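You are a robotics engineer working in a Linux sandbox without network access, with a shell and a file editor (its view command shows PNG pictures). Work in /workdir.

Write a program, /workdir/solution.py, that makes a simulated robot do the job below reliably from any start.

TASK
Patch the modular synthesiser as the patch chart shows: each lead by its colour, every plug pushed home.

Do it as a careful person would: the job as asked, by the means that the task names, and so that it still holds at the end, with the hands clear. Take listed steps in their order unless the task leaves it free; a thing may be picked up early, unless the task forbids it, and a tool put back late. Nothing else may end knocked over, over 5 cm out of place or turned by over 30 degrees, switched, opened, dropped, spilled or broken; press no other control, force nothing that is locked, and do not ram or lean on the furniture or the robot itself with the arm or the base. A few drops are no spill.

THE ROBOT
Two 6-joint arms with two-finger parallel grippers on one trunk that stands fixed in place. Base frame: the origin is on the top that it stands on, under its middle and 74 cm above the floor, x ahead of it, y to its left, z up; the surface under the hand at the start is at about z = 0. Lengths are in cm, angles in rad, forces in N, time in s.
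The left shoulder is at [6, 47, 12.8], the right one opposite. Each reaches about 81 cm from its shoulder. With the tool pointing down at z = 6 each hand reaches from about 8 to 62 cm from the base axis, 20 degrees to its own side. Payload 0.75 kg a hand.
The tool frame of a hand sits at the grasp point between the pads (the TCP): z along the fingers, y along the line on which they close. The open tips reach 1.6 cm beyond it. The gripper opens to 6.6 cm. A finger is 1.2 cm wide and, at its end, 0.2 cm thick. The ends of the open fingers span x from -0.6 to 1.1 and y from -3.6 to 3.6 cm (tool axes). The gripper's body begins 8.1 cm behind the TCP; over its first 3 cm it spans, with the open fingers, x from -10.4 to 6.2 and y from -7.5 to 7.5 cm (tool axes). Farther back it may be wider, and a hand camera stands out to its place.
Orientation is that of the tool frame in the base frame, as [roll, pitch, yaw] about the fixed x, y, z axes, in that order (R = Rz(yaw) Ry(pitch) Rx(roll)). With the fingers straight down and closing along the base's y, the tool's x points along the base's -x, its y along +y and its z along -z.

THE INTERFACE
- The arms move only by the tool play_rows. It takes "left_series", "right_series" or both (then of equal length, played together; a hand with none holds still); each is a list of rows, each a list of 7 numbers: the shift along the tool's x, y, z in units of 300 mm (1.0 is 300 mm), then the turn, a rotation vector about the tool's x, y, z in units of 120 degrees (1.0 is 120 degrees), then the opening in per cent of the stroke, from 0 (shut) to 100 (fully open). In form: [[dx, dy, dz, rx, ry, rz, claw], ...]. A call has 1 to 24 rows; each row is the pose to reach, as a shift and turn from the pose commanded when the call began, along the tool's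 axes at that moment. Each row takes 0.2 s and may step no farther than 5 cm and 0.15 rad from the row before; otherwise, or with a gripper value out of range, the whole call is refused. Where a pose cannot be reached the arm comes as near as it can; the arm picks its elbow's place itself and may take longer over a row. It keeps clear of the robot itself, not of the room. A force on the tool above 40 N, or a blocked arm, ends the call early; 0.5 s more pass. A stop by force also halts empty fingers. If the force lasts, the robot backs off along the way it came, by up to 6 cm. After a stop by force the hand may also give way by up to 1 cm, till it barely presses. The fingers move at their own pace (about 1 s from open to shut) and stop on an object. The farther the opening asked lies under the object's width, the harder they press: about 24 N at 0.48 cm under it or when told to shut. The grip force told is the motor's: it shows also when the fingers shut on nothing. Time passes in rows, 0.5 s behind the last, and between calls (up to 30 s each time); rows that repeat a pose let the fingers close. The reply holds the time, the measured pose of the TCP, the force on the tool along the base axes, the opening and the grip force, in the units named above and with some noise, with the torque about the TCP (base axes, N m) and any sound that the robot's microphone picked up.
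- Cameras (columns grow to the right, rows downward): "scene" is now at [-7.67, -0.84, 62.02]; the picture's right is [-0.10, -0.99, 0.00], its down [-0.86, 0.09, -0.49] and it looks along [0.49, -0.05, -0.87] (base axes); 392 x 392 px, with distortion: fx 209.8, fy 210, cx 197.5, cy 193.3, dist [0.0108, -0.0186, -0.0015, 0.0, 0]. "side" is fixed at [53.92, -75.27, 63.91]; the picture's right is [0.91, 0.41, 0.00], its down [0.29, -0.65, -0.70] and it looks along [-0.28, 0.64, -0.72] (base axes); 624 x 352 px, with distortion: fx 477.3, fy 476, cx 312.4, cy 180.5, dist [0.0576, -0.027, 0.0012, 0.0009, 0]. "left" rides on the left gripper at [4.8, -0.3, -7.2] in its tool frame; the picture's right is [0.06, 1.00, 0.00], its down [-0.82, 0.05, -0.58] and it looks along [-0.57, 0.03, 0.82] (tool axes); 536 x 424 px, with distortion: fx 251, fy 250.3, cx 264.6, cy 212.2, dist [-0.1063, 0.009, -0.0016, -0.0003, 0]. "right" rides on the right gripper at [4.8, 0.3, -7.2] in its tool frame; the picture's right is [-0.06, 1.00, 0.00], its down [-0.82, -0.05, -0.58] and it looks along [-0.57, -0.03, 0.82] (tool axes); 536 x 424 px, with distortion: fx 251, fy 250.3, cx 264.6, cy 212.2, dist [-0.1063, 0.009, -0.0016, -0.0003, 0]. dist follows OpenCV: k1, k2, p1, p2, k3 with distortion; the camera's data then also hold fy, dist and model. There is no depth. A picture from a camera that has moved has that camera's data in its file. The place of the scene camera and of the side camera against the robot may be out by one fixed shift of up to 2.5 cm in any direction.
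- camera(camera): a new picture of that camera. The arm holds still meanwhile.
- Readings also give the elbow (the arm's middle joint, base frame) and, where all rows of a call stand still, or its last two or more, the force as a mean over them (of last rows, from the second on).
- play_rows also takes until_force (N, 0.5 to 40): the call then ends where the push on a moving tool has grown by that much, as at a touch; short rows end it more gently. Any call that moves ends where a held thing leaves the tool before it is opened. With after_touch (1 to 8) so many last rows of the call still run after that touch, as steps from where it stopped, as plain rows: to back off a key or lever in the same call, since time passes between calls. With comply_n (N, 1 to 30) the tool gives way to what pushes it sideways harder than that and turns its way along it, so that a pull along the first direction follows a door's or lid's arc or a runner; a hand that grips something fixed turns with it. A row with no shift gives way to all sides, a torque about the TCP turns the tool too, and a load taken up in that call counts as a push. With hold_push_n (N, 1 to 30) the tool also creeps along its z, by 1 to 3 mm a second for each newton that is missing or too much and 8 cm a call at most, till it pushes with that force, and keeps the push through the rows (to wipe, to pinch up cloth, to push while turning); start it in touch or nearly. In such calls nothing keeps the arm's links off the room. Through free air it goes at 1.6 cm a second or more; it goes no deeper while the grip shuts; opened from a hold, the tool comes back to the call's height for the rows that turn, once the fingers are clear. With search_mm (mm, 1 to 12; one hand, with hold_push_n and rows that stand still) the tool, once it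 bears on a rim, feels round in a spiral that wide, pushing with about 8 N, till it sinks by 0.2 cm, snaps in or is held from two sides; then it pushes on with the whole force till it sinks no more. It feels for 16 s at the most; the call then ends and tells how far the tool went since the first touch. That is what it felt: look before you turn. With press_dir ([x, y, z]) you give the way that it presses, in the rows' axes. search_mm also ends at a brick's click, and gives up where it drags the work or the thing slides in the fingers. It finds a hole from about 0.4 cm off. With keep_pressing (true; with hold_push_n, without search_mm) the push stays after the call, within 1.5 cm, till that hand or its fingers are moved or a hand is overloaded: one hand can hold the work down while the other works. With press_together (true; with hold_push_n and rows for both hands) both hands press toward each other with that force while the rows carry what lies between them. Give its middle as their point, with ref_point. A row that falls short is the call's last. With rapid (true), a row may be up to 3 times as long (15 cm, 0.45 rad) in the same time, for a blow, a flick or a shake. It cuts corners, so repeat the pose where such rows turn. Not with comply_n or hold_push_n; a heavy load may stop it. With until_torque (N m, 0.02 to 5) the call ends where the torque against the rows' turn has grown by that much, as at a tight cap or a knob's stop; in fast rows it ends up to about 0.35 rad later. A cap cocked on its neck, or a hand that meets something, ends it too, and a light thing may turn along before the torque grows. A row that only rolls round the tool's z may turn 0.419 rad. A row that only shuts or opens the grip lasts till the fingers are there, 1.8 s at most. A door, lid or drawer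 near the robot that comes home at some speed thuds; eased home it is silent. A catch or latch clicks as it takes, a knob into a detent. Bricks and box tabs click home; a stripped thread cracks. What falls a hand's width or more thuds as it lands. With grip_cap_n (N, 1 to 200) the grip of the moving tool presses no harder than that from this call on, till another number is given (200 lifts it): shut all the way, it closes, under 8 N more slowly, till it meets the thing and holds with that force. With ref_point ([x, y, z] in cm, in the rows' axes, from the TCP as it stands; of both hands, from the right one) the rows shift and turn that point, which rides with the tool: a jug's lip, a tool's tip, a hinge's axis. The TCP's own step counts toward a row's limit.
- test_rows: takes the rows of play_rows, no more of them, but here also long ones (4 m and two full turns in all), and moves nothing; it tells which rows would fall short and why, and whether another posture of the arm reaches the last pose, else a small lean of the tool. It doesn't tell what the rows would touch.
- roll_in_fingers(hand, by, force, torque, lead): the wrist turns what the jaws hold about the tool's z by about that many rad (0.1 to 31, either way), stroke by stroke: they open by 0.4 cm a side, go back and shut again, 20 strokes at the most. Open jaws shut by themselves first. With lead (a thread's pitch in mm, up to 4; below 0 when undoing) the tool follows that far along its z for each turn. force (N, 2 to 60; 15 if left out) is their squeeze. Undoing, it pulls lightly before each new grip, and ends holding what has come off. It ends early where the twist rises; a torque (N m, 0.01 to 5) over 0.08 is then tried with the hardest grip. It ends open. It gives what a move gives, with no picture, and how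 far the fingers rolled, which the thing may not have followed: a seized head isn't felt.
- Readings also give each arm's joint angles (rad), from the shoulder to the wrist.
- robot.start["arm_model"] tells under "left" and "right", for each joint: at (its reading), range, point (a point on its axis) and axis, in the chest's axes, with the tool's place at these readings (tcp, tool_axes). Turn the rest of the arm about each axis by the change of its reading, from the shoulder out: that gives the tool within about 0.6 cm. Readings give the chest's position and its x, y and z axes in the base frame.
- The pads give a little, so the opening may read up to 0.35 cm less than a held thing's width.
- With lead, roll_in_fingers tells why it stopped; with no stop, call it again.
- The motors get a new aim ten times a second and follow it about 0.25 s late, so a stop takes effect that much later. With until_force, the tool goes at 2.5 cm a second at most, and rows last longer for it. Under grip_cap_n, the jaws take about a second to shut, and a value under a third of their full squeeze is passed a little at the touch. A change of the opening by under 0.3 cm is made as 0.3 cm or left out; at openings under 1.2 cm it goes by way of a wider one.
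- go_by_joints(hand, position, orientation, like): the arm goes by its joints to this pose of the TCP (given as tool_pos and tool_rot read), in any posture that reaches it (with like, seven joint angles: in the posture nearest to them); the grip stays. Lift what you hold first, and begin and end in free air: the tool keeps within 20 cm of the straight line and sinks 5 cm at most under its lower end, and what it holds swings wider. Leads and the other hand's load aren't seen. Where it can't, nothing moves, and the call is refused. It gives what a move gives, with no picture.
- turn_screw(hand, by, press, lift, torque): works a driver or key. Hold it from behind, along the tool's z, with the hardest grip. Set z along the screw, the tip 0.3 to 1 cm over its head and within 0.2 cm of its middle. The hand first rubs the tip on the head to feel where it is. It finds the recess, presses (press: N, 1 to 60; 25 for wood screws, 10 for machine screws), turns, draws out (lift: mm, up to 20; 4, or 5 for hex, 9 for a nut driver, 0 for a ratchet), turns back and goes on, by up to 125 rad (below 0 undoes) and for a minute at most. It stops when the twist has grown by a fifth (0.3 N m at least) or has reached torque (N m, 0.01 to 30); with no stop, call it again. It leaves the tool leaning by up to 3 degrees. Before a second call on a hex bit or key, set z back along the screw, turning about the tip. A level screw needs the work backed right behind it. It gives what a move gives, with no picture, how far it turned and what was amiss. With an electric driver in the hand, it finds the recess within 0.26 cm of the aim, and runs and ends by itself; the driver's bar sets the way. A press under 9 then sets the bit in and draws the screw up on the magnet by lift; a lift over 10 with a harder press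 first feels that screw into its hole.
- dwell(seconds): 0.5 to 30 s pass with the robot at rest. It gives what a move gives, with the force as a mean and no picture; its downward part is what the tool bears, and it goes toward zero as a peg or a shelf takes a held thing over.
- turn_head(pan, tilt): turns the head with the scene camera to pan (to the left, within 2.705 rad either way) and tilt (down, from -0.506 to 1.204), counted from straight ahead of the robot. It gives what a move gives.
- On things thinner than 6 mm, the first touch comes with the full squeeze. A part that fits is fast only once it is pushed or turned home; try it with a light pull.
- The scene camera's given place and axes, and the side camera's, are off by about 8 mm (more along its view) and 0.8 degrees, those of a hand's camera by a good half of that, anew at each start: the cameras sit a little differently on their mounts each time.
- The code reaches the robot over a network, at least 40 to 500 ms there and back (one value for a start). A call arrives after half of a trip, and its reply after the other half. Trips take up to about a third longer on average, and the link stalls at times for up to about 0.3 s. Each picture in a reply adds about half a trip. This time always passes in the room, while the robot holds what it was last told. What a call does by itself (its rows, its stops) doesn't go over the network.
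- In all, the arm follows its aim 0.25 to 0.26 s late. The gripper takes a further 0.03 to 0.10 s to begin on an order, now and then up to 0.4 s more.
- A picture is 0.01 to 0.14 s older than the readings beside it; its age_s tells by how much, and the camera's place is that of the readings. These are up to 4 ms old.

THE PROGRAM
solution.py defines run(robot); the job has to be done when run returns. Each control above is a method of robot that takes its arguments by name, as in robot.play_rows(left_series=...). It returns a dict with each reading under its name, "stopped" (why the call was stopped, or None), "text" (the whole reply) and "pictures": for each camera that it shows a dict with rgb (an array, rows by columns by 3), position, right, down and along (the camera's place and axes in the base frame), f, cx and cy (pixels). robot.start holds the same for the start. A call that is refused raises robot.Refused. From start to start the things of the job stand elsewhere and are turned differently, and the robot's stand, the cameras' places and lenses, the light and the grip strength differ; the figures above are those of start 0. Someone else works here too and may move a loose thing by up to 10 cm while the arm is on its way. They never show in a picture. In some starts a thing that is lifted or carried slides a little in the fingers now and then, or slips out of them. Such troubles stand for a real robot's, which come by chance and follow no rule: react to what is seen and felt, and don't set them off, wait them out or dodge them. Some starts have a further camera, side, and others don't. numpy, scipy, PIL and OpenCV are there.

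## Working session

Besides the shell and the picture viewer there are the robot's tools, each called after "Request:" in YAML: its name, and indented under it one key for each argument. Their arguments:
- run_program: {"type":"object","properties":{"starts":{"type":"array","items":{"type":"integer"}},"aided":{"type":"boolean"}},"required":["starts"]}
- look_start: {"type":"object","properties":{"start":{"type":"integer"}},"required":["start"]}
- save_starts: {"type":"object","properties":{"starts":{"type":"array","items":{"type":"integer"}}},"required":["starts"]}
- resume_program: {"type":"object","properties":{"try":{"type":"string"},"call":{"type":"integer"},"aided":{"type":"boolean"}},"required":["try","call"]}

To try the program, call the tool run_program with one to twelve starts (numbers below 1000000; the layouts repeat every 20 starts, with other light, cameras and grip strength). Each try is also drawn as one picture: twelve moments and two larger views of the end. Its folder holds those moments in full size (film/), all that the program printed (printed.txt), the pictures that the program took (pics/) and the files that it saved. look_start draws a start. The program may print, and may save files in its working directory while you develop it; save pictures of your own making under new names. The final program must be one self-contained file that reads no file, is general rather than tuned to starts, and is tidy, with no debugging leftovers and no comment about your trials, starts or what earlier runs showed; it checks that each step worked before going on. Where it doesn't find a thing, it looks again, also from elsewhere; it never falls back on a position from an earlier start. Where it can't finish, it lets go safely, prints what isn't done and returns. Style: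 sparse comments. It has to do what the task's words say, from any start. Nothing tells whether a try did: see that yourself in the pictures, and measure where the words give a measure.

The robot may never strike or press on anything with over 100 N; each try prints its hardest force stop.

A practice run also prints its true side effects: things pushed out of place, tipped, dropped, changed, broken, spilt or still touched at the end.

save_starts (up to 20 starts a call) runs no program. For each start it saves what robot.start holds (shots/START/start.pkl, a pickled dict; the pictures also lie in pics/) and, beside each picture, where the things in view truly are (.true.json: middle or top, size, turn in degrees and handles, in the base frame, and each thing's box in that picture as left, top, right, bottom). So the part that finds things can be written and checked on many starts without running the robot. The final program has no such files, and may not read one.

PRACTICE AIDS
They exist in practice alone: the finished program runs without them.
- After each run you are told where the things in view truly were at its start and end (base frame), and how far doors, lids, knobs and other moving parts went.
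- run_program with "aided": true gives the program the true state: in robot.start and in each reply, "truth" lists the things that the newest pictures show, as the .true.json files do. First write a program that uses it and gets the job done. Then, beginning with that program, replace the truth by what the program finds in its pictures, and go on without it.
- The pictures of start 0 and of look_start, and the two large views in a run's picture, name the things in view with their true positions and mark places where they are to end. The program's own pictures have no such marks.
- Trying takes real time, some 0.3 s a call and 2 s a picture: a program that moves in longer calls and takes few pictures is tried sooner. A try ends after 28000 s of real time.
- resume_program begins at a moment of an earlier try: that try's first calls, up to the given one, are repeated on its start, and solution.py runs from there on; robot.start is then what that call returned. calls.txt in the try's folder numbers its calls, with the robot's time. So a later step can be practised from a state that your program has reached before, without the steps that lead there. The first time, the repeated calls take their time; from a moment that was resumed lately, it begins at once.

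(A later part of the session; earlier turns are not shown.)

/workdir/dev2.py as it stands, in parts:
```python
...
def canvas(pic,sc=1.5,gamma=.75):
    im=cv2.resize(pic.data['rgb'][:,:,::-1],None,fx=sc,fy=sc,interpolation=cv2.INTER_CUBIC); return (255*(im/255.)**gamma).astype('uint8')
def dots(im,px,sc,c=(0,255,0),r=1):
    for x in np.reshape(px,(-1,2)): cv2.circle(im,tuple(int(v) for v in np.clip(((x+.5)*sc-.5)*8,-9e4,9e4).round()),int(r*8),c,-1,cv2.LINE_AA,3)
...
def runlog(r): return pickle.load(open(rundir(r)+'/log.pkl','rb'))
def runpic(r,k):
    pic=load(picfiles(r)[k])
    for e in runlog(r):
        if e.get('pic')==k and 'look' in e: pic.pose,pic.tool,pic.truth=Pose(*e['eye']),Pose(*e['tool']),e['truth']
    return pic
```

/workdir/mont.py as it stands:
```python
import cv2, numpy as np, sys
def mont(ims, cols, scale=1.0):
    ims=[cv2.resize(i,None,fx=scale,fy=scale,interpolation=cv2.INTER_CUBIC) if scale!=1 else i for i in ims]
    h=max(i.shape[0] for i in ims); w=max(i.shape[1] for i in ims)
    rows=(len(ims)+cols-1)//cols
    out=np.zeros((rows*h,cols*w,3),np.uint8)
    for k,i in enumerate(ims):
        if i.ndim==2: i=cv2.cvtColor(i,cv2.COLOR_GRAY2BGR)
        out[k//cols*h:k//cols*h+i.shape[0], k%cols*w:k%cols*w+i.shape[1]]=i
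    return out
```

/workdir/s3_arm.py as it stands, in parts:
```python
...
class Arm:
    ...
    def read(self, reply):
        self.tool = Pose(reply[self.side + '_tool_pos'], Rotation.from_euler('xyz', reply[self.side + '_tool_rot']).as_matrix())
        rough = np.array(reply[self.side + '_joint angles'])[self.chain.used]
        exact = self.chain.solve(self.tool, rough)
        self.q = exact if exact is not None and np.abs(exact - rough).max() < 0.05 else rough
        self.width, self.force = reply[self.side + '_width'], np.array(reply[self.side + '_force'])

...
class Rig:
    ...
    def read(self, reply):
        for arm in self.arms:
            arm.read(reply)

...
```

```bash
cd /workdir && cat s1_vision.py s2_plug.py s4_room.py
```

```text
# ---------------------------------------------------------------- pictures

HUES = {'red': -3, 'yellow': -81, 'blue': 125, 'green': -144, 'purple': 59}


def sample(img, px, outside=np.nan):
    flat = np.clip(px, -99, 9999).reshape(-1, 2).astype('f4')
    n = len(flat)
    flat = np.r_[flat, np.zeros((-n % 1024, 2), 'f4')].reshape(-1, 1024, 2)
    out = cv2.remap(img, flat, None, cv2.INTER_LINEAR, borderMode=cv2.BORDER_CONSTANT, borderValue=(outside,) * 4)
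    return out.reshape((-1,) + img.shape[2:])[:n].reshape(px.shape[:-1] + img.shape[2:])


class Picture:
    def __init__(self, data):
        self.data = data
        axes = np.c_[data['right'], data['down'], data['along']]
        self.pose = Pose(data['position'], Rotation.from_matrix(axes).as_matrix())
        self.rgb = cv2.GaussianBlur(data['rgb'].astype('f4'), (0, 0), 0.7)
        self.log = np.log(self.rgb * np.float32([0.94, 1, 1.14]) + 12)
        self.chroma = cv2.GaussianBlur(self.log[..., [0, 2]] - self.log[..., [1]], (0, 0), 0.6)
        self.vivid = np.linalg.norm(self.chroma, axis=2)
        self.grey = np.log(self.rgb.mean(2) + 25)
        self.plain = self.grey.copy()
        self.plain[cv2.dilate((self.vivid > 0.45).astype('u1'), np.ones((5, 5))) > 0] = np.nan
        self.masks = {}

    def pixels(self, X):
        """Pixels of points that are given in the camera's own frame."""
        d = self.data
        z = np.maximum(X[..., 2], 1e-3)
        x, y = X[..., 0] / z, X[..., 1] / z
        r2 = np.minimum(x * x + y * y, 3.0)
        k1, k2, p1, p2, k3 = d['dist']
        f = 1 + r2 * (k1 + r2 * (k2 + r2 * k3))
        return np.stack([(x * f + 2 * p1 * x * y + p2 * (r2 + 2 * x * x)) * d['f'] + d['cx'],
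                         (y * f + p1 * (r2 + 2 * y * y) + 2 * p2 * x * y) * d['fy'] + d['cy']], -1)

    def project(self, X, eye):
        return self.pixels((X - eye.p) @ eye.R)

    def ray(self, px, eye):
        d = self.data
        K = np.array([[d['f'], 0, d['cx']], [0, d['fy'], d['cy']], [0, 0, 1]])
        return eye.R @ unit(np.r_[cv2.undistortPoints(np.reshape(px, (1, 1, 2)).astype(float), K, np.array(d['dist'], float))[0, 0], 1])

    def on_level(self, px, eye, height):
        ray = self.ray(px, eye)
        return eye.p + ray * (height - eye.p[2]) / min(ray[2], -0.05)

    def mask(self, colour):
        """How much each pixel looks like the colour, 0 to 1."""
        if colour not in self.masks:
            hue = np.degrees(np.arctan2(self.chroma[..., 1], self.chroma[..., 0]))
            off = np.abs((hue - HUES[colour] + 180) % 360 - 180)
            need = 0.2 + 0.2 * np.clip(self.rgb.max(2) / 90, 0, 1) * (0.7 if colour == 'blue' else 1)
            self.masks[colour] = (np.clip((self.vivid - need) / 0.2 + 0.5, 0, 1) * np.clip((27 - off) / 10, 0, 1)).astype('f4')
        return self.masks[colour]


def strongest(rise, steps):
    """Place and height of the peak in each row, with a slight liking for the middle."""
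    i = np.clip(np.argmax(rise * (1 - 0.4 * (steps / steps[-1]) ** 2), 1), 1, len(steps) - 2)
    a, b, c = (rise[np.arange(len(i)), i + d] for d in (-1, 0, 1))
    return steps[i] + 0.5 * np.clip(0.5 * (c - a) / np.maximum(2 * b - a - c, 1e-6), -1, 1), b


def robust_step(J, off, weight, x, sigma, reach):
    d = np.zeros(len(x))
    for scale in (reach / 2, reach / 3, reach / 4, reach / 4):
        w = weight / (1 + ((off - J @ d) / scale) ** 2) ** 2
        d = np.linalg.solve(J.T @ (J * w[:, None]) + np.diag(sigma ** -2.0), J.T @ (w * off) - x / sigma ** 2)
    return d


def narrow_down(score, sigma, rounds, count):
    """Cross-entropy search around zero; score(xs, k) rates the samples of round k."""
    rng = np.random.default_rng(0)
    x, cov = np.zeros(len(sigma)), np.diag(sigma ** 2)
    for k in range(rounds):
        xs = rng.multivariate_normal(x, cov, count * (1 if k else 3))
        best = xs[np.argsort(0.5 * ((xs / sigma) ** 2).sum(1) - score(xs, k))[:35]]
        x, cov = best[:12].mean(0), np.cov(best.T) * 1.3
    return x


# ---------------------------------------------------------------- rigid things, by their edges

class Outline:
    """Edge points, their normals toward the lighter side, their tangents and their room to both sides."""

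    def __init__(self, rows):
        self.P, self.N, self.T, self.room = (np.array(c, float) for c in zip(*rows))

    @staticmethod
    def line(a, b, normal, room, step):
        a, b = np.array(a, float), np.array(b, float)
        n = max(2, int(np.linalg.norm(b - a) / step))
        return [(a + (b - a) * k, normal, unit(b - a), room) for k in (np.arange(n) + 0.5) / n]

    @staticmethod
    def circle(u, v, r, sign, room, n):
        return [(np.array([u, v, 0]) + r * d, -sign * d, np.cross(UP, d), room) for d in toward(np.arange(n) * 360 / n)]

    def contrast(self, pic, seen, width, every=2):
        use = np.nonzero(self.room >= 0.3)[0][::every]
        step = self.N[use] * np.minimum(self.room[use], width)[:, None]
        d = sample(pic.plain, seen(self.P[use] + step)) - sample(pic.plain, seen(self.P[use] - step))
        return np.nansum(np.clip(d, -0.5, 0.5), -1)

    def search(self, pic, xs, ys, z, headings, tilt=np.eye(3)):
        """The best of a grid of standing places."""
        places = np.stack(np.meshgrid(xs, ys, z), -1).reshape(-1, 1, 3)
        turns = yawed(headings) @ tilt
        scores = [self.contrast(pic, lambda P: pic.project(P @ R.T + places, pic.pose), 1.2, 4) for R in turns]
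        i, j = np.unravel_index(np.argmax(scores), np.shape(scores))
        return Pose(places[j, 0], turns[i])

    def fit(self, pic, eye, shift, swing, depth=10):
        """The camera's pose in the thing's frame, the count of edge points met, and their share."""
        pivot = eye @ [0, 0, depth]
        sigma = np.array([shift] * 3 + [swing] * 3)

        def pose(x):
            Q = turn(x[..., 3:])
            return pivot + x[..., :3] + Q @ (eye.p - pivot), Q @ eye.R

        def seen(x, P):
            p, R = pose(x)
            return pic.pixels((P - p[..., None, :]) @ R)

        x = narrow_down(lambda xs, k: self.contrast(pic, lambda P: seen(xs, P), 1.2 * 0.6 ** k), sigma, 5, 600)
        for reach in (7, 5, 3, 2, 2, 1.5):
            px = seen(x, self.P)
            n = unit(seen(x, self.P + 0.02 * self.T) - px)[:, ::-1] * [1, -1]
            room = ((seen(x, self.P + self.N * self.room[:, None]) - px) * n).sum(1)
            n *= np.sign(room)[:, None]
            s = np.arange(-reach - 1, reach + 1.1, 0.5)
            profile = sample(pic.plain, px[:, None] + s[None, :, None] * n[:, None])
            rise = profile[:, 4:] - profile[:, :-4]
            shown = np.isfinite(rise).all(1) & (np.abs(room) > 1.2)
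            off, height = strongest(np.nan_to_num(rise), s[2:-2])
            weight = shown * np.clip(height / 0.25, 0, 1) ** 2 * (height > 0.04)
            J = np.stack([((seen(x + e, self.P) - px) * n).sum(1) for e in np.eye(6) * 1e-4], 1) * 1e4
            d = robust_step(J, off, weight, x, sigma, reach)
            x = x + d
        met = int(((weight > 0.1) & (np.abs(off - J @ d) < 0.8)).sum())
        return Pose(*pose(x)), met, met / max(shown.sum(), 1)


MODULES, PITCH, JACK_ROWS, PANEL_HEIGHT = 6, 5.08, (0.1, -4.1), 5.0


def jack_point(jack):
    return np.array([(jack[0] - 2.5) * PITCH, JACK_ROWS[jack[1]], 0.0])


def panel_outline():
    rows = []
    for i in range(MODULES):
        u, sign = (i - 2.5) * PITCH, (1 if i % 2 else -1)
        if i < MODULES - 1:
            rows += Outline.line([u + PITCH / 2, -6.3, 0], [u + PITCH / 2, 6.3, 0], [sign, 0, 0], 1.2, 0.4)
        for v in (-6.4, 6.4) if sign < 0 else ():
            rows += Outline.line([u - 1.9, v, 0], [u + 1.9, v, 0], [0, -np.sign(v), 0], 0.8, 0.25)
        for v in JACK_ROWS:
            rows += Outline.circle(u, v, 0.7, sign, 0.35, 20) + Outline.circle(u, v, 0.23, -1, 0.15, 8)
        rows += [(P + [0, 0, 0.15 * (sign > 0)], *rest) for P, *rest in Outline.circle(u, 3.2, 0.9, sign, 0.45, 24)[12:]]
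        for du in (-2.1, 2.1):
            rows += Outline.circle(u + du, 6.03, 0.21, sign, 0.12, 6) + Outline.circle(u + du, -6.03, 0.21, sign, 0.12, 6)
    return Outline(rows)


SHEET = np.array([[-21, 0, 0], [21, 0, 0], [21, 29.7, 0], [-21, 29.7, 0]])
SHEET_TILT = turn([np.radians(59), 0, 0])


def on_chart(point):
    """Where the chart draws a point of the panel."""
    return 1.266 * np.array(point) + [0, 18.47, 0]


def chart_outline():
    rows = []
    for a, b in zip(SHEET, np.roll(SHEET, -1, 0)):
        rows += Outline.line(a, b, np.cross(UP, unit(b - a)), 1.0, 0.8)
    for i in range(MODULES):
        u = (i - 2.5) * PITCH
        rows += Outline.circle(*on_chart([u, 3.2, 0])[:2], 1.1, 1 if i % 2 else -1, 0.6, 12)
        for side in (-1, 1) if i % 2 else ():
            edge = u + side * PITCH / 2
            rows += Outline.line(on_chart([edge, -6.2, 0]), on_chart([edge, 6.2, 0]), [side, 0, 0], 1.2, 0.5)
            rows += Outline.line(on_chart([u - 2, side * 6.35, 0]), on_chart([u + 2, side * 6.35, 0]), [0, side, 0], 0.6, 0.4)
    return Outline(rows)


def finger_outline(width):
    rows = []
    for side in (-1, 1):
        front, back, up_back, ridge, up_ridge = (FINGER + [0, width / 2, 0]) * [1, side, 1]
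        rows += Outline.line(front, back, [0, -side, 0.5], 0.6, 0.05)
        rows += Outline.line(back, up_back, [-1, -side, 0], 0.6, 0.12)
        rows += Outline.line(ridge, up_ridge, [1, 0, 1], 0.6, 0.1)
    return Outline(rows)


FINGER = np.array([[1.0, 0, 1.6], [-0.07, 0, 1.6], [-0.59, 0, -1.4], [1.04, 0.09, 1.25], [1.24, 1.37, -0.46]])
PANEL, CHART = panel_outline(), chart_outline()


def read_chart(pic, eye):
    """The leads in the legend's order, each with its two jacks; None unless all five are plain to see."""
    dot = np.r_[np.zeros((1, 3)), 0.4 * toward(np.arange(0, 360, 45))]

    def colour_at(point):
        shares = {colour: sample(pic.mask(colour), pic.project(point + dot, eye), 0).mean() for colour in HUES}
        best = max(shares, key=shares.get)
        return best if shares[best] > 0.5 else None

    marks = {(i, row): colour_at(on_chart(jack_point((i, row)))) for i in range(MODULES) for row in (0, 1)}
    legend = [colour_at(np.array([-17.3, 8.8 - 1.84 * k, 0])) for k in range(len(HUES))]
    order = legend if set(legend) == set(HUES) else HUES
    patch = {colour: [jack for jack in marks if marks[jack] == colour] for colour in order}
    return patch if all(len(jacks) == 2 for jacks in patch.values()) else None


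def lead_places(pic, colour, chart):
    """Places on the table where the picture shows thin things of the colour, the likeliest first."""
    mask = pic.mask(colour).copy()
    cv2.fillConvexPoly(mask, pic.project(chart @ SHEET, pic.pose).round().astype('i4'), 0)
    grid = np.stack(np.meshgrid(np.arange(-8, 72, 1 / 3), np.arange(-56, 56, 1 / 3), 0.5), -1)[:, :, 0]
    top = sample(mask, pic.project(grid, pic.pose), 0)
    bulky = cv2.morphologyEx((top > 0.3).astype('u1'), cv2.MORPH_OPEN, np.ones((8, 8)))
    top[cv2.dilate(bulky, np.ones((13, 13))) > 0] *= 0.02
    heat = cv2.GaussianBlur(top, (0, 0), 5) * np.where(np.abs(grid[..., 1]) < 45, 1, 0.05)
    places = []
    while heat.max() > 0.008 and len(places) < 3:
        places.append(grid[np.unravel_index(heat.argmax(), heat.shape)])
        heat[np.linalg.norm(grid - places[-1], axis=2) < 9] = 0
    return places



# ---------------------------------------------------------------- plugs, by their silhouettes
# A plug's pose has its origin on the body's front face and its z toward the tip.

PIN, BODY, RELIEF, RADIUS = 1.4, 2.6, 1.0, 0.5
EDGE_BIAS = 0.45


def plug_profile():
    """Rows of height, radius, side, angle on the front rim (0 for flanks) and whether it is coloured."""
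    rows = []
    for side in (-1, 1):
        rows += [(z, RADIUS, side, 0, 1) for z in np.linspace(-0.12, 0.1 - BODY, 14)]
        rows += [(-BODY - k * RELIEF, 0.41 - 0.15 * k, side, 0, 1) for k in np.linspace(0.15, 0.9, 5)]
        rows += [(z - BODY - RELIEF, 0.18, side, 0, 1) for z in (-0.2, -0.4)]
        rows += [(0, RADIUS, side, a, 1) for a in (0.5, 0.65, 0.8, 0.95)]
        rows += [(z, 0.175, side, 0, 0) for z in np.linspace(0.3, 0.95, 5)]
    return np.array(rows).T


PLUG_Z, PLUG_R, PLUG_SIDE, PLUG_RIM, PLUG_DYED = plug_profile()


def plug_at(middle, axis):
    axis = unit(axis)
    side = unit(np.cross(axis, np.eye(3)[np.argmin(np.abs(axis))]))
    return Pose(middle + axis * BODY / 2, np.c_[side, np.cross(axis, side), axis])


def middle_of(plug):
    return plug @ [0, 0, -BODY / 2]


def silhouette(face, axis, eye):
    """Points of the outline as seen from the eye, and their outward normals."""
    face, axis = face[..., None, :], axis[..., None, :]
    ahead = ((eye.p - face) * axis).sum(-1)
    aside = eye.p - face - ahead[..., None] * axis
    graze = np.arccos(np.clip(PLUG_R / np.linalg.norm(aside, axis=-1), 0, 1))
    angle = (PLUG_SIDE * np.where(PLUG_RIM == 0, graze, np.where(ahead < 0, PLUG_RIM, np.pi - PLUG_RIM)))[..., None]
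    radial = np.cos(angle) * unit(aside) + np.sin(angle) * np.cross(axis, unit(aside))
    return face + PLUG_Z[:, None] * axis + PLUG_R[:, None] * radial, np.where(PLUG_RIM[:, None] == 0, radial, axis)


def fit_plug(colour, views, guess, shift, swing, floor=None):
    """The plug's pose near the guess and, for each (picture, eye), the share of its outline that was met."""
    sigma = np.r_[np.broadcast_to(shift, 3), np.broadcast_to(swing, 2)].astype(float)
    dyed = PLUG_DYED > 0

    def place(x):
        axis = unit(guess.R[:, 2] + x[..., 3:] @ guess.R[:, :2].T)
        return middle_of(guess) + x[..., :3] @ guess.R.T + axis * BODY / 2, axis

    def contrast(xs, k):
        total, width = 0, max(0.5 * 0.65 ** k, 0.1)
        for pic, eye in views:
            P, N = (a[:, dyed] for a in silhouette(*place(xs), eye))
            inner = sample(pic.mask(colour), pic.project(P - N * np.minimum(width, PLUG_R[dyed, None]), eye), 0)
            outer = sample(pic.mask(colour), pic.project(P + N * width, eye), 0)
            total = total + (inner - outer).sum(1)
        return total

    x = narrow_down(contrast, sigma, 6, 400)
    for reach in (4, 3, 2, 1.5, 1.5):
        parts = []
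        for pic, eye in views:
            P, N = silhouette(*place(x), eye)
            px = pic.project(P, eye)
            n = unit(pic.project(P + 0.02 * N, eye) - px)
            s = np.arange(-reach - 1, reach + 1.1, 0.5)
            line = px[:, None] + s[None, :, None] * n[:, None]
            tint = sample(pic.mask(colour), line, 0)
            weight = dyed * np.clip(2 * (tint[:, 0] - tint[:, -1]) - 0.5, 0, 1)
            if reach > 2:
                off, _ = strongest(tint[:, :-4] - tint[:, 4:], s[2:-2])
            else:
                rgb = np.nan_to_num(sample(pic.rgb, line))
                off, height = strongest(np.linalg.norm(rgb[:, 4:] - rgb[:, :-4], axis=2), s[2:-2])
                weight = np.where(dyed, weight, 0.5 * (floor is None or P[:, 2] > floor)) * np.clip(height / 30, 0, 1)
            off = off + EDGE_BIAS
            J = np.stack([((pic.project(silhouette(*place(x + e), eye)[0], eye) - px) * n).sum(1) for e in np.eye(5) * 1e-4], 1)
            parts.append((J * 1e4, off, weight * 2))
        d = robust_step(*(np.concatenate(c) for c in zip(*parts)), x, sigma, reach + 1)
        x = x + d
    face, axis = place(x)
    shares = [float(((w > 0.3) & (np.abs(off - J @ d) < 1))[dyed].mean()) for J, off, w in parts]
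    return Pose(face, turn_onto(guess.R[:, 2], axis) @ guess.R), shares


def thick_spots(pic, colour, radius):
    """Middles and ends, in pixels, of the colour's patches that hold a disc of this radius."""
    depth = cv2.distanceTransform((pic.mask(colour) > 0.5).astype('u1'), cv2.DIST_L2, 5)
    count, labels = cv2.connectedComponents((depth > radius).astype('u1'))
    spots = []
    for k in range(1, count):
        px = np.argwhere(labels == k)[:, ::-1].astype(float)
        if len(px) > 2 * radius:
            along = np.linalg.svd(px - px.mean(0), full_matrices=False)[2][0]
            spots.append((len(px), px.mean(0), px.mean(0) + along * radius))
    return [spot[1:] for spot in sorted(spots, key=lambda spot: -spot[0])]


# ---------------------------------------------------------------- where things stand

HAND_BOXES = np.array([[[-0.3, -1.7, -1.5], [1.1, 1.7, 1.6]], [[-0.7, -2.7, -5], [1.4, 2.7, -1.5]],
                       [[-3, -4.5, -6.2], [3, 4.5, -5]], [[-3, -7.5, -9], [3, 7.5, -6.2]],
                       [[3, -2.1, -10], [6.2, 2.1, -7.5]], [[-10.4, -2.2, -12], [-3, 2.2, -9.3]],
                       [[-3.5, -3.5, -20], [3.5, 3.5, -9]]])
HAND = np.concatenate([np.stack(np.meshgrid(*np.linspace(low, high, 3).T), -1).reshape(-1, 3) for low, high in HAND_BOXES])


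def box_distance(points, low, high):
    outside = np.maximum(low - points, points - high)
    return (np.linalg.norm(np.maximum(outside, 0), axis=-1) + np.minimum(outside.max(-1), 0)).min()


def hand_distance(tool, points):
    return box_distance((tool.inv() @ points)[:, None], HAND_BOXES[:, 0], HAND_BOXES[:, 1])


def hands_apart(a, b):
    return min(hand_distance(a, b @ HAND), hand_distance(b, a @ HAND))


def level(pose):
    return Pose(np.r_[pose.p[:2], PANEL_HEIGHT], yawed(heading_of(pose.R[:, 0])))


class Room:
    """The synthesiser and the chart in the base frame."""

    def __init__(self):
        self.synth = self.chart = None
        self.scene_shift = np.zeros(3)
        self.seated = {}

    def ahead(self):
        return heading_of(self.synth.R[:, 1])

    def locate_synth(self, scene):
        rough = PANEL.search(scene, np.arange(10, 60), np.arange(-25, 26), PANEL_HEIGHT, np.arange(-150, -29, 4))
        eye, met, share = PANEL.fit(scene, rough.inv() @ scene.pose, 1.2, 0.015, 60)
        note('synth', met, share, (scene.pose @ eye.inv()).p)  #dev
        if met < 80 or share < 0.5:
            return None
        self.synth = level(scene.pose @ eye.inv())
        return scene.pose @ eye.inv()

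    def locate_chart(self, scene):
        rough = CHART.search(scene, np.arange(33, 70, 1.5), np.arange(-33, 33, 1.5), 0, np.arange(-130, -49, 5), SHEET_TILT)
        eye, met, share = CHART.fit(scene, rough.inv() @ scene.pose, 1.5, 0.05, 75)
        note('chart', met, share, (scene.pose @ eye.inv()).p)  #dev
        if met > 200 and share > 0.5:
            self.chart = scene.pose @ eye.inv()

    def align_scene(self, seen, pics):
        """Takes the scene camera's fixed shift from where the hand cameras see the synthesiser."""
        places = []
        for pic in pics:
            eye, met, share = PANEL.fit(pic, self.synth.inv() @ pic.pose, 1.6, 0.045, 25)
            if met > 150 and share > 0.5:
                places.append(pic.pose.p - self.synth.R @ eye.p)
        if places:
            self.synth = level(Pose(np.mean(places, 0), self.synth.R))
            self.scene_shift = self.scene_shift + self.synth.p - seen.p
        note('aligned', places, self.scene_shift)  #dev
        return bool(places)

    def floor_at(self, point):
        """The height of the synthesiser's panel or of the table, whichever lies under the point."""
        return PANEL_HEIGHT * (np.abs(self.synth.inv() @ point)[:2] < [16.5, 7.2]).all()

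    def resting_point(self, pic, px):
        on_panel = pic.on_level(px, pic.pose, PANEL_HEIGHT + RADIUS)
        return on_panel if self.floor_at(on_panel) else pic.on_level(px, pic.pose, RADIUS)

    def standing(self, heights, without=None):
        """Points at these heights over the seated plugs."""
        points = [jack_point(jack) + z * UP for jack in self.seated if jack != without for z in heights]
        return self.synth @ np.reshape(points or [0, 0, -99], (-1, 3))

    def gaps(self, tool):
        """The hand's distances from the synthesiser, its knobs, the chart, the mast and the sides of the work space."""
        points = tool @ HAND
        low = points[points[:, 2] < 11]
        return np.array([box_distance(self.synth.inv() @ points, [-16.5, -7.2, -9], [16.5, 7.2, -0.6]),
                         box_distance(self.synth.inv() @ points, [-13.7, 2.3, -9], [13.7, 4.3, 1.4]),
                         box_distance(self.chart.inv() @ points, [-21, -9, -15], [21, 29.7, 0]),
                         np.linalg.norm(points[:, :2], axis=1).min() - 3.5,
                         min(55 - np.abs(points[:, 1]).max(), 46 - np.abs(low[:, 1]).max(initial=0))])

    def crowding(self, tool):
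        return (np.maximum(3 - self.gaps(tool), 0) ** 2) @ [1, 1, 1, 1, 0.3]
```

```bash
cd /workdir && cat devhooks.py build.py n.sh show.py crop.py dev2.py; W=170 ./n.sh 016 '.' | head -150
```

```text
import pickle, time, os, traceback
np.set_printoptions(precision=2, suppress=True, linewidth=220)
LOG = []
NOTES = open('notes.txt', 'w')
NOW = dict(t=0, calls=0, pics=0, truth=[])


def note(*a):
    print(f"[{NOW['calls']} p{NOW['pics']}]", *[round(x, 2) if isinstance(x, float) else x for x in a], file=NOTES, flush=True)


def trace_play(rig, aims, reply):
    for arm in aims:
        LOG.append(dict(call=NOW['calls'], side=arm.side, aim=arm.aim, q=arm.q, force=arm.force, width=arm.width, sag=arm.sag,
                        mean=reply.get(arm.side + '_mean force'), moment=reply[arm.side + '_moment'], p=arm.tool.p, R=arm.tool.R))
    extra = [l for l in reply['text'].split('\n') if not l.startswith(('left_', 'right_', 'chest', 'head', 't:', 'left joints', 'right joints'))]
    if extra:
        note('TEXT', extra)


def trace_look(rig, arm, pic):
    pic.number = NOW['pics']
    LOG.append(dict(call=NOW['calls'], pic=NOW['pics'], look=arm.side, eye=(pic.pose.p, pic.pose.R), tool=(pic.tool.p, pic.tool.R), truth=NOW['truth']))


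def mark(pic, px, colour=(0, 255, 0)):
    LOG.append(dict(pic=getattr(pic, 'number', 0), marks=(px.astype('f4'), colour)))


def mark_plug(pic, eye, plug):
    mark(pic, pic.project(np.r_[silhouette(plug.p, plug.R[:, 2], eye)[0], [plug @ [0, 0, PIN]]], eye), (255, 255, 0))


def true_plugs(colour):
    return [(t['centre'], t['tilt']) for t in NOW['truth'] if t['name'] == colour + ' plug']


class Counted:
    def __init__(self, robot):
        self.r, self.start, self.Refused = robot, robot.start, robot.Refused

    def __getattr__(self, name):
        def call(**kw):
            o = getattr(self.r, name)(**kw)
            NOW['calls'] += 1
            NOW['pics'] += name == 'camera'
            NOW['t'] = o.get('t', NOW['t'])
            if o.get('truth') and name == 'camera':
                NOW['truth'] = o['truth']
            return o
        return call


def checkpoint(job, label):
    robot, job.rig.robot = job.rig.robot, None
    scene = job.scene
    with open(f"state_{NOW['calls']}.pkl", 'wb') as f:
        P = pickle.Pickler(f)
        P.dump(flatten(job, {}))
    job.rig.robot = robot
    note('CHECKPOINT', label, 't', NOW['t'])


def flatten(o, seen):
    if isinstance(o, Picture):
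        return {'__pic': {**o.data, 'position': o.pose.p}}
    if type(o).__name__ in ('Pose', 'Arm', 'Chain', 'Rig', 'Job', 'Room'):
        if id(o) not in seen:
            seen[id(o)] = d = {'__cls': type(o).__name__}
            d.update({k: flatten(v, seen) for k, v in vars(o).items()})
        return seen[id(o)]
    if isinstance(o, (list, tuple)):
        return type(o)(flatten(v, seen) for v in o)
    if isinstance(o, dict):
        return {k: flatten(v, seen) for k, v in o.items()}
    return o


def inflate(o, seen):
    if isinstance(o, dict) and '__pic' in o:
        return Picture(o['__pic'])
    if isinstance(o, dict) and '__cls' in o:
        if id(o) not in seen:
            seen[id(o)] = x = object.__new__(globals()[o['__cls']])
            x.__dict__.update({k: inflate(v, seen) for k, v in o.items() if k != '__cls'})
        return seen[id(o)]
    if isinstance(o, (list, tuple)):
        return type(o)(inflate(v, seen) for v in o)
    if isinstance(o, dict):
        return {k: inflate(v, seen) for k, v in o.items()}
    return o


real_run = globals().get('run')


def run(robot):
    robot = Counted(robot)
    t0 = time.time()
    try:
        if 'STATE' in globals():
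            import base64
            NOW['calls'] = STATE[0]
            job = inflate(pickle.loads(base64.b64decode(STATE[1])), {})
            job.rig.robot = robot
            resumed(job)
        else:
            (globals().get('experiment') or real_run)(robot)
    except Exception:
        note(traceback.format_exc())
        print(traceback.format_exc().splitlines()[-1])
    finally:
        note('t', NOW['t'], 'real time', time.time() - t0, 'cpu', time.process_time())
        pickle.dump(LOG, open('log.pkl', 'wb'))
import sys,glob,re,base64
args=sys.argv[1:]
src=''.join(open(f).read() for f in sorted(glob.glob('s[0-9]_*.py')))
if args and args[0]=='final':
    src=''.join(l for l in src.splitlines(True) if not l.rstrip().endswith('#dev'))
else:
    src+=open('devhooks.py').read()
    for a in args:
        if a.endswith('.py'): src+='\n'+open(a).read()
        elif ':' in a:
            r,c=a.split(':'); f=glob.glob(f'runs/{r}*/state_{c}.pkl')[0]
            src+=f'\nSTATE=({c},{base64.b64encode(open(f,"rb").read())!r})\n'
compile(src,'solution.py','exec'); open('solution.py','w').write(src); print(len(src.splitlines()),'lines')
#!/bin/bash
# n.sh [run] [grep pattern] : condensed notes
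d=$(ls -td runs/*|head -1); [ "$1" != last ] && d=$(ls -td runs/$1*|head -1)
grep -v '^  ' $d/notes.txt | grep -E "${2:-.}" | sed 's/np.float64//g; s/  */ /g; s/\[ /[/g' | cut -c1-${W:-200}
exec(open('dev2.py').read())
r=sys.argv[1]; cols=int(sys.argv[2]); sc=float(sys.argv[3]); F=picfiles(r); ks=[]
for a in sys.argv[4:]:
    a=[int(x) for x in a.split('-')]; ks+=range(a[0],min(a[-1],len(F)-1)+1)
marks={}
if os.path.exists(rundir(r)+'/log.pkl'):
    for e in runlog(r):
        if 'marks' in e: marks.setdefault(e['pic'],[]).append(e['marks'])
ims=[]
for k in ks:
    i=cv2.imread(F[k]); i=cv2.resize((255*(i/255.)**0.75).astype('uint8'),None,fx=sc,fy=sc,interpolation=cv2.INTER_CUBIC if sc>1 else cv2.INTER_AREA)
    for px,c in marks.get(k,[]): dots(i,px,sc,c,.6)
    if os.environ.get('TOP'): i=i[:int(int(os.environ['TOP'])*sc)].copy()
    cv2.putText(i,f"p{k} {F[k].split('_')[-1][:-4]}",(4,16),0,0.55,(0,255,255),1); ims.append(i)
cv2.imwrite('v/a.png',mont(ims,cols))
exec(open('dev2.py').read())
# crop.py run cols scale halfw halfh nomarks ks...   (centred on the plug marks)
r=sys.argv[1]; cols=int(sys.argv[2]); sc=float(sys.argv[3]); hw,hh=int(sys.argv[4]),int(sys.argv[5]); F=picfiles(r); ks=[]
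for a in sys.argv[7:]:
    a=[int(x) for x in a.split('-')]; ks+=range(a[0],min(a[-1],len(F)-1)+1)
marks={}
for e in runlog(r):
    if 'marks' in e: marks.setdefault(e['pic'],[]).append(e['marks'])
ims=[]
for k in ks:
    i=cv2.imread(F[k]); i=cv2.resize((255*(i/255.)**0.6).astype('uint8'),None,fx=sc,fy=sc,interpolation=cv2.INTER_CUBIC)
    pl=[px for px,c in marks.get(k,[]) if c==(255,255,0)]
    c=(pl[-1].mean(0)+pl[-1][-1])/2 if pl else np.array([265,110])
    if sys.argv[6]=='1':
        for px,col in marks.get(k,[]): dots(i,px,sc,col,.6)
    x0=int(np.clip(c[0]-hw,0,536-2*hw)*sc); y0=int(np.clip(c[1]-hh,0,424-2*hh)*sc)
    i=i[y0:y0+int(2*hh*sc),x0:x0+int(2*hw*sc)][::-1,::-1].copy()
    cv2.putText(i,f"p{k}",(4,16),0,0.55,(0,255,255),1); ims.append(i)
cv2.imwrite('v/a.png',mont(ims,cols))
import json,pickle,glob,time,sys,os
from mont import mont
for _f in sorted(glob.glob('s[0-9]_*.py')): exec(compile(open(_f).read(),_f,'exec'))
np.set_printoptions(precision=3,suppress=True,linewidth=200)
def load(path):
    j=json.load(open(path.replace('.png','.json')))
    j={k:(np.array(v,float) if isinstance(v,list) else v) for k,v in j.items()}
    j['rgb']=cv2.imread(path)[:,:,::-1].copy()
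    return Picture(j)
def start(s): return pickle.load(open(f'shots/{s}/start.pkl','rb'))
def truth(s):
    th={}
    for f in sorted(glob.glob(f'shots/{s}/pics/*.true.json')):
        for t in json.load(open(f))['things']: th[(t['name'],tuple(t['centre']))]=t
    return list(th.values())
def toolpose(o,n): return Pose(o[n+'_tool_pos'],Rotation.from_euler('xyz',o[n+'_tool_rot']).as_matrix())
def canvas(pic,sc=1.5,gamma=.75):
    im=cv2.resize(pic.data['rgb'][:,:,::-1],None,fx=sc,fy=sc,interpolation=cv2.INTER_CUBIC); return (255*(im/255.)**gamma).astype('uint8')
def dots(im,px,sc,c=(0,255,0),r=1):
    for x in np.reshape(px,(-1,2)): cv2.circle(im,tuple(int(v) for v in np.clip(((x+.5)*sc-.5)*8,-9e4,9e4).round()),int(r*8),c,-1,cv2.LINE_AA,3)
def rundir(r): return sorted(glob.glob('runs/*'),key=os.path.getmtime)[-1] if r=='last' else sorted(glob.glob(f'runs/{r}*'))[0]
def picfiles(r): return [None]+[f for f in sorted(glob.glob(rundir(r)+'/pics/*.png'),key=lambda f:int(f.split('/')[-1].split('_')[0])) if '/000_' not in f]
def runlog(r): return pickle.load(open(rundir(r)+'/log.pkl','rb'))
def runpic(r,k):
    pic=load(picfiles(r)[k])
    for e in runlog(r):
        if e.get('pic')==k and 'look' in e: pic.pose,pic.tool,pic.truth=Pose(*e['eye']),Pose(*e['tool']),e['truth']
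    return pic
[90 p1] hanging [17.77 -1.4 18.39] [-0.07 -0.08 -0.99] 0.94 [([17.2, -6.2, 36.3], 54), ([19.6, -0.9, 18.4], 10)]
[90 p1] take 8.4 0.04
[92 p2] hanging [18.04 -0.86 18.39] [-0.07 0.01 -1. ] 0.8 [([17.2, -6.2, 36.3], 54), ([19.7, -0.2, 18.4], 8)]
[92 p2] take 2.6 0.08
[94 p3] hanging [17.99 -0.67 18.72] [-0.12 0.04 -0.99] 0.68 [([17.2, -6.2, 36.4], 54), ([19.7, -0.2, 18.4], 8)]
[94 p3] hanging [17.65 -0.21 18.6 ] [0.27 -0.53 -0.81] 0.56 [([17.2, -6.2, 36.4], 54), ([19.7, -0.2, 18.4], 8)]
[94 p3] take 0.42 0.04
[96 p4] hanging [18.14 -0.91 18.73] [-0.08 0. -1. ] 0.82 [([17.2, -6.2, 36.4], 54), ([19.7, -0.2, 18.4], 8)]
[97 p4] taken 0.84 [1.64 -0. 1.86] [0.79 -0. 0.61]
[97 p4] CHECKPOINT yellow t 140.8
[99 p4] CHECKPOINT yellow t 146.6
[101 p5] hanging [16.74 0.73 17.61] [-0.23 0.09 -0.97] 0.94 [([17.9, 0.9, 17.5], 15), ([17.8, 6.8, 32.7], 34)]
[101 p5] take 7.41 0.04
[103 p6] hanging [17.05 0.97 17.8 ] [-0.11 0.25 -0.96] 0.92 [([17.9, 0.9, 17.5], 15), ([17.8, 6.8, 32.7], 34)]
[103 p6] take 3.06 0.21
[105 p7] hanging [17.33 0.89 17.69] [-0.17 0.17 -0.97] 0.96 [([17.9, 0.9, 17.5], 15), ([17.8, 6.8, 32.7], 34)]
[106 p7] taken 0.84 [1.74 0. 1.54] [0.86 0. 0.51]
[106 p7] CHECKPOINT yellow t 154.2
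[106 p7] watch [-5.92 4. 9.76] -68.62 45.0
[107 p7] CHECKPOINT over yellow (2, 0) t 158.7
[108 p8] panel right 267 0.86 [29.69 -3.86 4.96]
[109 p9] panel left 250 0.74 [30.81 -4.52 6.3 ]
[109 p9] plug [0.6, 0.32] in hand [2.26 -0.02 1.45] [0.9 0. 0.44] face [-1.63 -2.58 4.14] axis [-0.01 -0.13] [([27.6, -2.9, 10.3], 11), ([31.9, 5.3, 12.4], 1)]
[112 p9] lowered [-0.04 0.04 -0.09]
[113 p10] panel right 170 0.71 [29.78 -4.01 5.01]
[114 p11] panel left 204 0.63 [30.83 -4.53 6.27]
[114 p11] plug [0.54, 0.38] in hand [2.39 -0.02 1.44] [0.92 0. 0.39] face [-2.63 0.08 1.94] axis [0. -0.05] [([29.8, -1.3, 8.2], 3), ([31.9, 5.3, 12.3], 1)]
[114 p11] HOVER [-0.09 -0.09 0.54] 2.8
[115 p11] push [-0.01 0.05 0.16] [1.2 1.4 2.4] 0.84
[116 p11] push [0.08 0.05 -0.21] [0.3 2. 3.3] 0.84
[117 p11] push [0.08 -0.04 -0.43] [0.8 0.4 5. ] 0.84
[118 p11] push [0.09 0.01 -0.45] [-3.4 -1.9 7.5] 0.84
[119 p11] push [0.02 -0.05 -0.79] [0.7 0.9 6.7] 0.84
[120 p11] push [-0.02 -0.04 -1.13] [-1.9 -0.2 10.6] 0.84
[121 p11] push [0.04 0.04 -1.19] [-3.4 -4.5 14.9] 0.84
[122 p11] push [0.05 0.04 -1.19] [-2.3 -6.4 16.1] 0.84
[123 p11] push [0.01 -0.01 -1.26] [-0.9 -6. 18.2] 0.84
[124 p11] push [0.05 0.02 -1.41] [-1.3 -3.2 22. ] 0.86
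[125 p11] push [0.04 0.05 -2.07] [-1.1 -4.3 22.5] 0.88
[126 p11] FAILED PUSH
[128 p12] panel right 176 0.74 [29.77 -4.07 5.01]
[129 p13] panel left 236 0.68 [30.8 -4.53 6.29]
[129 p13] plug [0.58, 0.0] in hand [1.56 -0.02 1.12] [0.93 0.02 0.36] face [-2.61 0.22 3.77] axis [-0.01 -0.08] [([29.8, -1.4, 10.0], 2), ([31.8, 5.3, 12.2], 1)]
[132 p13] lowered [-0. 0.01 0.03]
[133 p14] panel right 210 0.76 [29.83 -4.07 4.95]
[134 p15] panel left 192 0.6 [30.81 -4.53 6.29]
[134 p15] plug [0.76, 0.26] in hand [1.58 -0.01 0.98] [0.9 0.01 0.44] face [-2.61 -0.01 2.23] axis [-0.02 0.07] [([29.6, -1.4, 8.4], 5), ([31.8, 5.3, 12.2], 1)]
[134 p15] HOVER [-0.09 -0.01 0.83] 4.33
[137 p15] lowered [-0.05 0.1 0.05]
[138 p16] panel right 185 0.71 [29.79 -4.01 4.97]
[139 p17] panel left 188 0.58 [30.81 -4.52 6.29]
[139 p17] plug [0.66, 0.22] in hand [1.46 -0.04 1.22] [0.85 0.01 0.53] face [-2.63 0.43 2.12] axis [-0.01 0.1 ] [([29.9, -1.4, 8.2], 1), ([31.8, 5.3, 12.1], 1)]
[139 p17] HOVER [-0.11 0.47 0.73] 5.88
[142 p17] lowered [0.05 0.1 0.26]
[143 p18] panel right 205 0.78 [29.77 -3.91 5. ]
[144 p19] panel left 182 0.56 [30.81 -4.53 6.3 ]
[144 p19] plug [0.68, 0.16] in hand [1.44 -0.04 1.28] [0.84 0.01 0.54] face [-2.59 0.28 2.2 ] axis [0. 0.02] [([29.8, -1.4, 8.3], 5), ([31.8, 5.3, 12.1], 2)]
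[144 p19] HOVER [-0.04 0.21 0.8 ] 1.12
[145 p19] push [0.12 -0.05 0.52] [-0.7 1.7 2.3] 0.84
[146 p19] push [-0.03 -0.04 0.23] [0.4 -1.5 1.9] 0.84
[147 p19] push [0.09 0.11 0.11] [0.8 2. 4.1] 0.84
[148 p19] push [0.11 0.03 -0.15] [0.9 0.5 2.6] 0.84
[149 p19] push [0.08 -0. -0.2 ] [1.5 0.6 3.7] 0.84
[150 p19] push [0.07 0.01 -0.2 ] [0.2 -1.3 7.5] 0.84
[151 p19] push [0.09 0.01 -0.2 ] [1.6 -2.2 12. ] 0.84
[152 p19] push [0.07 0.03 -0.21] [2.1 -0.2 15.2] 0.84
[153 p19] FAILED PUSH
[155 p20] panel right 203 0.83 [29.79 -3.91 5.04]
[156 p21] panel left 234 0.68 [30.8 -4.53 6.3 ]
[156 p21] plug [0.66, 0.1] in hand [1.54 -0.04 1.01] [0.89 -0.01 0.46] face [-2.5 -0.13 4.65] axis [0.03 -0.08] [([29.7, -1.5, 10.8], 6), ([31.8, 5.3, 12.1], 2)]
[159 p21] lowered [0.02 0.04 0.06]
[160 p22] panel right 179 0.7 [29.8 -3.96 4.98]
[161 p23] panel left 176 0.53 [30.81 -4.53 6.3 ]
[161 p23] panel left 175 0.52 [30.81 -4.53 6.29]
[161 p23] panel left 184 0.55 [30.81 -4.53 6.29]
[161 p23] panel left 186 0.56 [30.81 -4.53 6.29]
[161 p23] plug [0.7, 0.14] in hand [1.56 -0.04 1.01] [0.9 -0.01 0.44] face [-2.69 0.23 2.22] axis [-0. -0.02] [([29.9, -1.3, 8.4], 1), ([31.8, 5.3, 12.0], 2)]
[161 p23] HOVER [-0.15 0.1 0.82] 0.97
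[162 p23] push [0.02 -0.06 0.42] [-0.7 2. 3.4] 0.84
[163 p23] push [0.02 -0.03 -0.09] [0.3 -1.2 2.6] 0.84
[164 p23] push [0.06 0.02 -0.27] [-0.6 -1.4 4. ] 0.84
[165 p23] push [0.09 0.04 -0.32] [-1. -2.7 6.8] 0.84
[166 p23] push [0.07 -0.01 -0.63] [0.1 -2.5 7.4] 0.84
[167 p23] push [0.07 0. -0.7 ] [-2.1 -2.1 10.6] 0.84
[168 p23] push [0.03 -0.01 -0.95] [0.3 -1.9 12.3] 0.84
[169 p23] push [0.03 -0.01 -0.96] [-2.6 -4.6 17.7] 0.86
[170 p23] push [0.03 0. -0.99] [-1.3 -3. 20.4] 0.86
[171 p23] TEXT ['heard: snap']
[171 p23] push [-0.04 -0.06 -1.77] [-1.1 -0.8 19.6] 0.86
[174 p23] CHECKPOINT yellow t 226.3
[174 p23] watch [10.78 -2.95 9.61] 51.38 55.0
[175 p23] CHECKPOINT over yellow (0, 1) t 231.6
[176 p24] panel left 297 0.68 [28.35 -4.76 4.38]
[177 p25] panel right 256 0.91 [29.7 -3.6 5.17]
[177 p25] plug [0.68, 0.38] in hand [1.6 0.01 1.8 ] [0.69 0.01 0.72] face [-13.93 -4.73 4.75] axis [0.06 0.23] [([29.8, -1.4, 6.1], 0), ([22.1, 8.4, 10.8], 15)]
[180 p25] lowered [0.05 -0. -0.04]
[181 p26] panel left 253 0.57 [28.51 -4.84 4.99]
[182 p27] panel right 252 0.91 [29.72 -3.59 5.17]
[182 p27] plug [0.76, 0.34] in hand [1.56 0. 1.81] [0.69 0.01 0.73] face [-12.83 -3.88 1.54] axis [-0.01 0. ] [([29.8, -1.4, 6.1], 0), ([23.4, 7.6, 7.6], 1)]
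[182 p27] HOVER [-0.14 0.22 0.14] 0.48
[185 p27] lowered [0.06 0.09 0.02]
[186 p28] panel left 284 0.63 [28.46 -4.89 5.03]
[187 p29] panel right 255 0.92 [29.73 -3.6 5.17]
[187 p29] plug [0.82, 0.28] in hand [1.57 0. 1.78] [0.67 0.01 0.74] face [-12.76 -3.99 1.98] axis [0.01 0.01] [([29.8, -1.4, 6.1], 0), ([23.3, 7.5, 8.1], 1)]
[187 p29] HOVER [-0.04 0.12 0.58] 1.01
[188 p29] push [0.09 0.14 0.37] [-0.4 3.4 1.6] 0.84
[189 p29] push [0.03 0.12 0.19] [-0.5 3.6 1.7] 0.84
[190 p29] push [-0.03 0.07 -0.09] [-0.4 2.1 2.5] 0.84
[191 p29] push [-0.04 0. -0.34] [-1.1 6.6 3.3] 0.84
[192 p29] push [0.17 -0.12 -0.45] [-1.7 4.3 9.4] 0.86
[193 p29] push [0.19 -0.04 -0.55] [1.7 1.7 6.6] 0.86
[194 p29] push [0.11 -0.04 -0.8 ] [0.4 4.6 10.4] 0.84
[195 p29] push [0.1 -0.03 -0.88] [1.8 -0.5 10.4] 0.84
[196 p29] push [0.08 -0.05 -0.98] [2.5 -2. 13.5] 0.84
[197 p29] push [-0.09 0.05 -1.32] [5.1 -6.8 11.4] 0.86
[198 p29] TEXT ['heard: snap']
[198 p29] push [-0.14 0.04 -1.53] [1.1 -2.3 17.8] 0.84
[201 p29] CHECKPOINT yellow t 257.4
[203 p30] lying [40.89 26.6 0.47] [-0.97 0.23 -0.02] [[0.66], [0.94]]
[203 p30] lying [41.68 30.16 0.33] [-0.98 0.21 -0.01] [[0.6], [0.96]]
[203 p30] lying [60.22 -5.09 0.61] [0.7 -0.72 0. ] [[0.54], [0.6]]
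[203 p30] pinch left 1 0
[205 p31] closer [40.64 26.95 0.54] [-0.97 0.22 -0.02] 0.96
[207 p32] closer [40.58 27.08 0.29] [-0.97 0.23 -0.03] 0.92
[209 p32] pinched 0.84 [-0.3 -3.4 9.7] [-0.22 -0.96 0.26]
[211 p32] CHECKPOINT blue t 276.8
[213 p33] hanging [21.99 1.89 17.64] [0.06 -0.07 -1. ] 0.86 [([23.5, 1.8, 17.6], 22), ([17.9, 6.7, 35.6], 64)]
[213 p33] take 11.48 0.02
[215 p34] hanging [22.75 2.24 17.78] [0.06 -0.14 -0.99] 0.78 [([23.4, 1.8, 17.5], 22), ([17.9, 6.7, 35.5], 65)]
[215 p34] take 3.68 0.07
[217 p35] hanging [23.4 2.69 17.73] [-0.05 -0.07 -1. ] 0.66 [([23.7, 2.1, 17.4], 18), ([17.9, 6.7, 35.5], 65)]
[217 p35] hanging [28.62 8.87 27.49] [0.31 0.39 -0.87] 0.56 [([23.7, 2.1, 17.4], 18), ([17.9, 6.7, 35.5], 65)]
[217 p35] take 0.94 0.01
[219 p36] hanging [23.33 2.58 17.73] [0.11 0.1 -0.99] 0.74 [([23.7, 2.1, 17.4], 18), ([17.8, 6.7, 35.5], 65)]
[220 p36] taken 0.59 [1.87 0. 1.6 ] [0.67 0. 0.74]
[220 p36] CHECKPOINT blue t 287.9
[221 p36] TEXT ['stops so far: 1, the hardest at 40 N', 'stopped in row 7 (right hand): the force on the tool passed its limit at 40 N (the readings are from after the st
[221 p36] Traceback (most recent call last):
<run_path>.Setback: a move was cut short: stopped in row 7 (right hand): the force on the tool passed its limit at 40 N (the readings are from after the stop); the comman
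[221 p36] t 289.9 real time 398.88 cpu 7.59
```

```bash
cd /workdir && python3 show.py 016 3 0.9 30 31 33-36 && ls runs/016*/ runs/016*/film && tail -5 runs/016*/calls.txt | cut -c1-300
```

```text
runs/016_start0/:
calls.txt
film
film.png
log.pkl
notes.txt
pics
printed.txt
solution.py
state_106.pkl
state_107.pkl
state_174.pkl
state_175.pkl
state_201.pkl
state_211.pkl
state_220.pkl
state_97.pkl
state_99.pkl

runs/016_start0/film:
00_53s.png
01_66s.png
02_84s.png
03_95s.png
04_109s.png
05_133s.png
06_149s.png
07_177s.png
08_198s.png
09_221s.png
10_261s.png
11_290s.png
217 284.8 s camera
218 286.2 s play_rows
219 286.2 s camera
220 287.9 s play_rows
221 289.9 s play_rows
```

View /workdir/v/a.png

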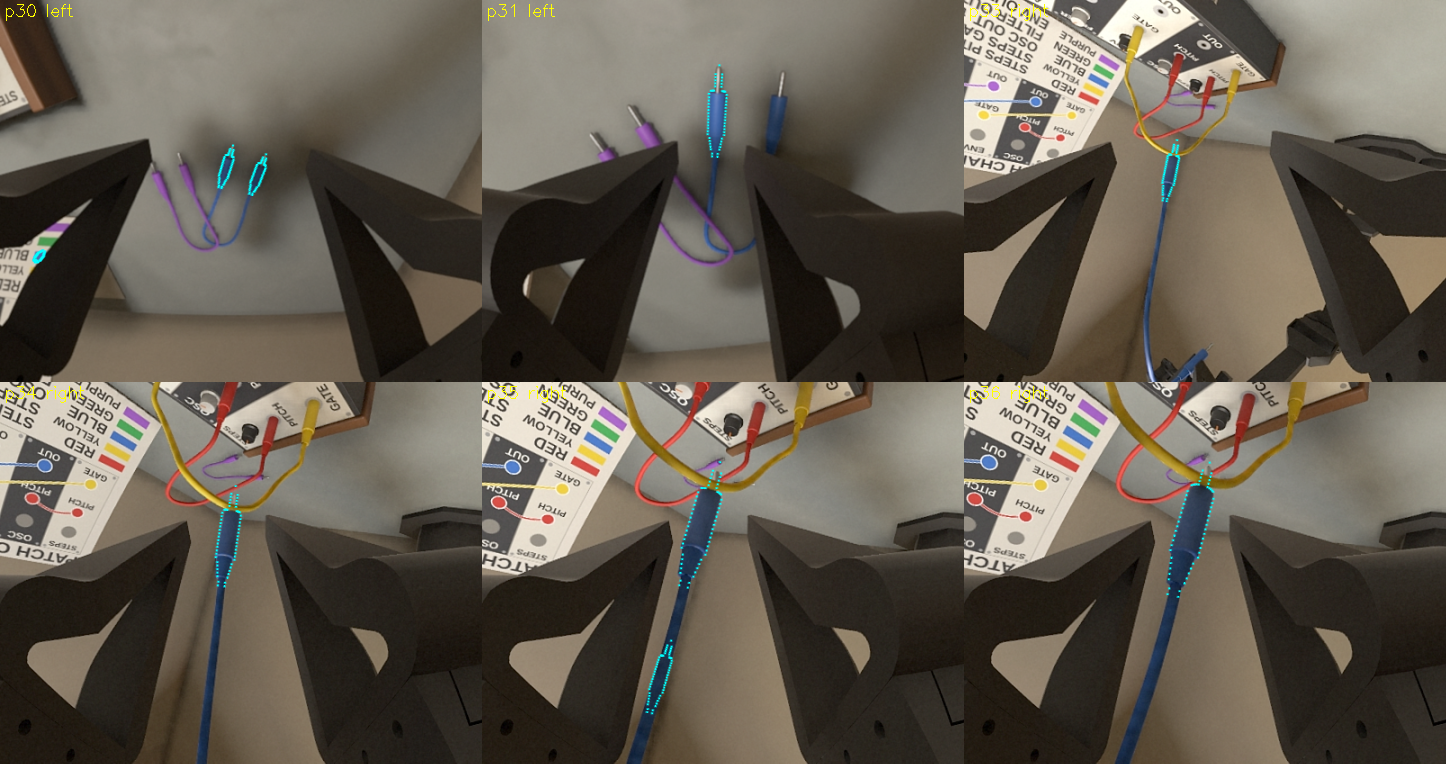

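```bash
cd /workdir && cat > t13.py <<'E'
exec(open('dev2.py').read())
r='016'
marks={}
for e in runlog(r):
    if 'marks' in e: marks.setdefault(e['pic'],[]).append(e['marks'])
ims=[]
for k in (34,36,4,7):
    pic=runpic(r,k); sc=5
    px=marks[k][0][0]; c=px.mean(0)
    for m in (0,1):
        i=canvas(pic,sc,.6)
        if m: dots(i,px,sc,(255,255,0),1)
        x0=int((c[0]-32)*sc); y0=int(max(c[1]-85,0)*sc)
        ims.append(i[y0:y0+170*sc,x0:x0+64*sc].copy())
cv2.imwrite('v/a.png',cv2.resize(mont(ims[:6],6),None,fx=.85,fy=.85,interpolation=cv2.INTER_AREA))
E
python3 t13.py
```

```text
(no output)
```

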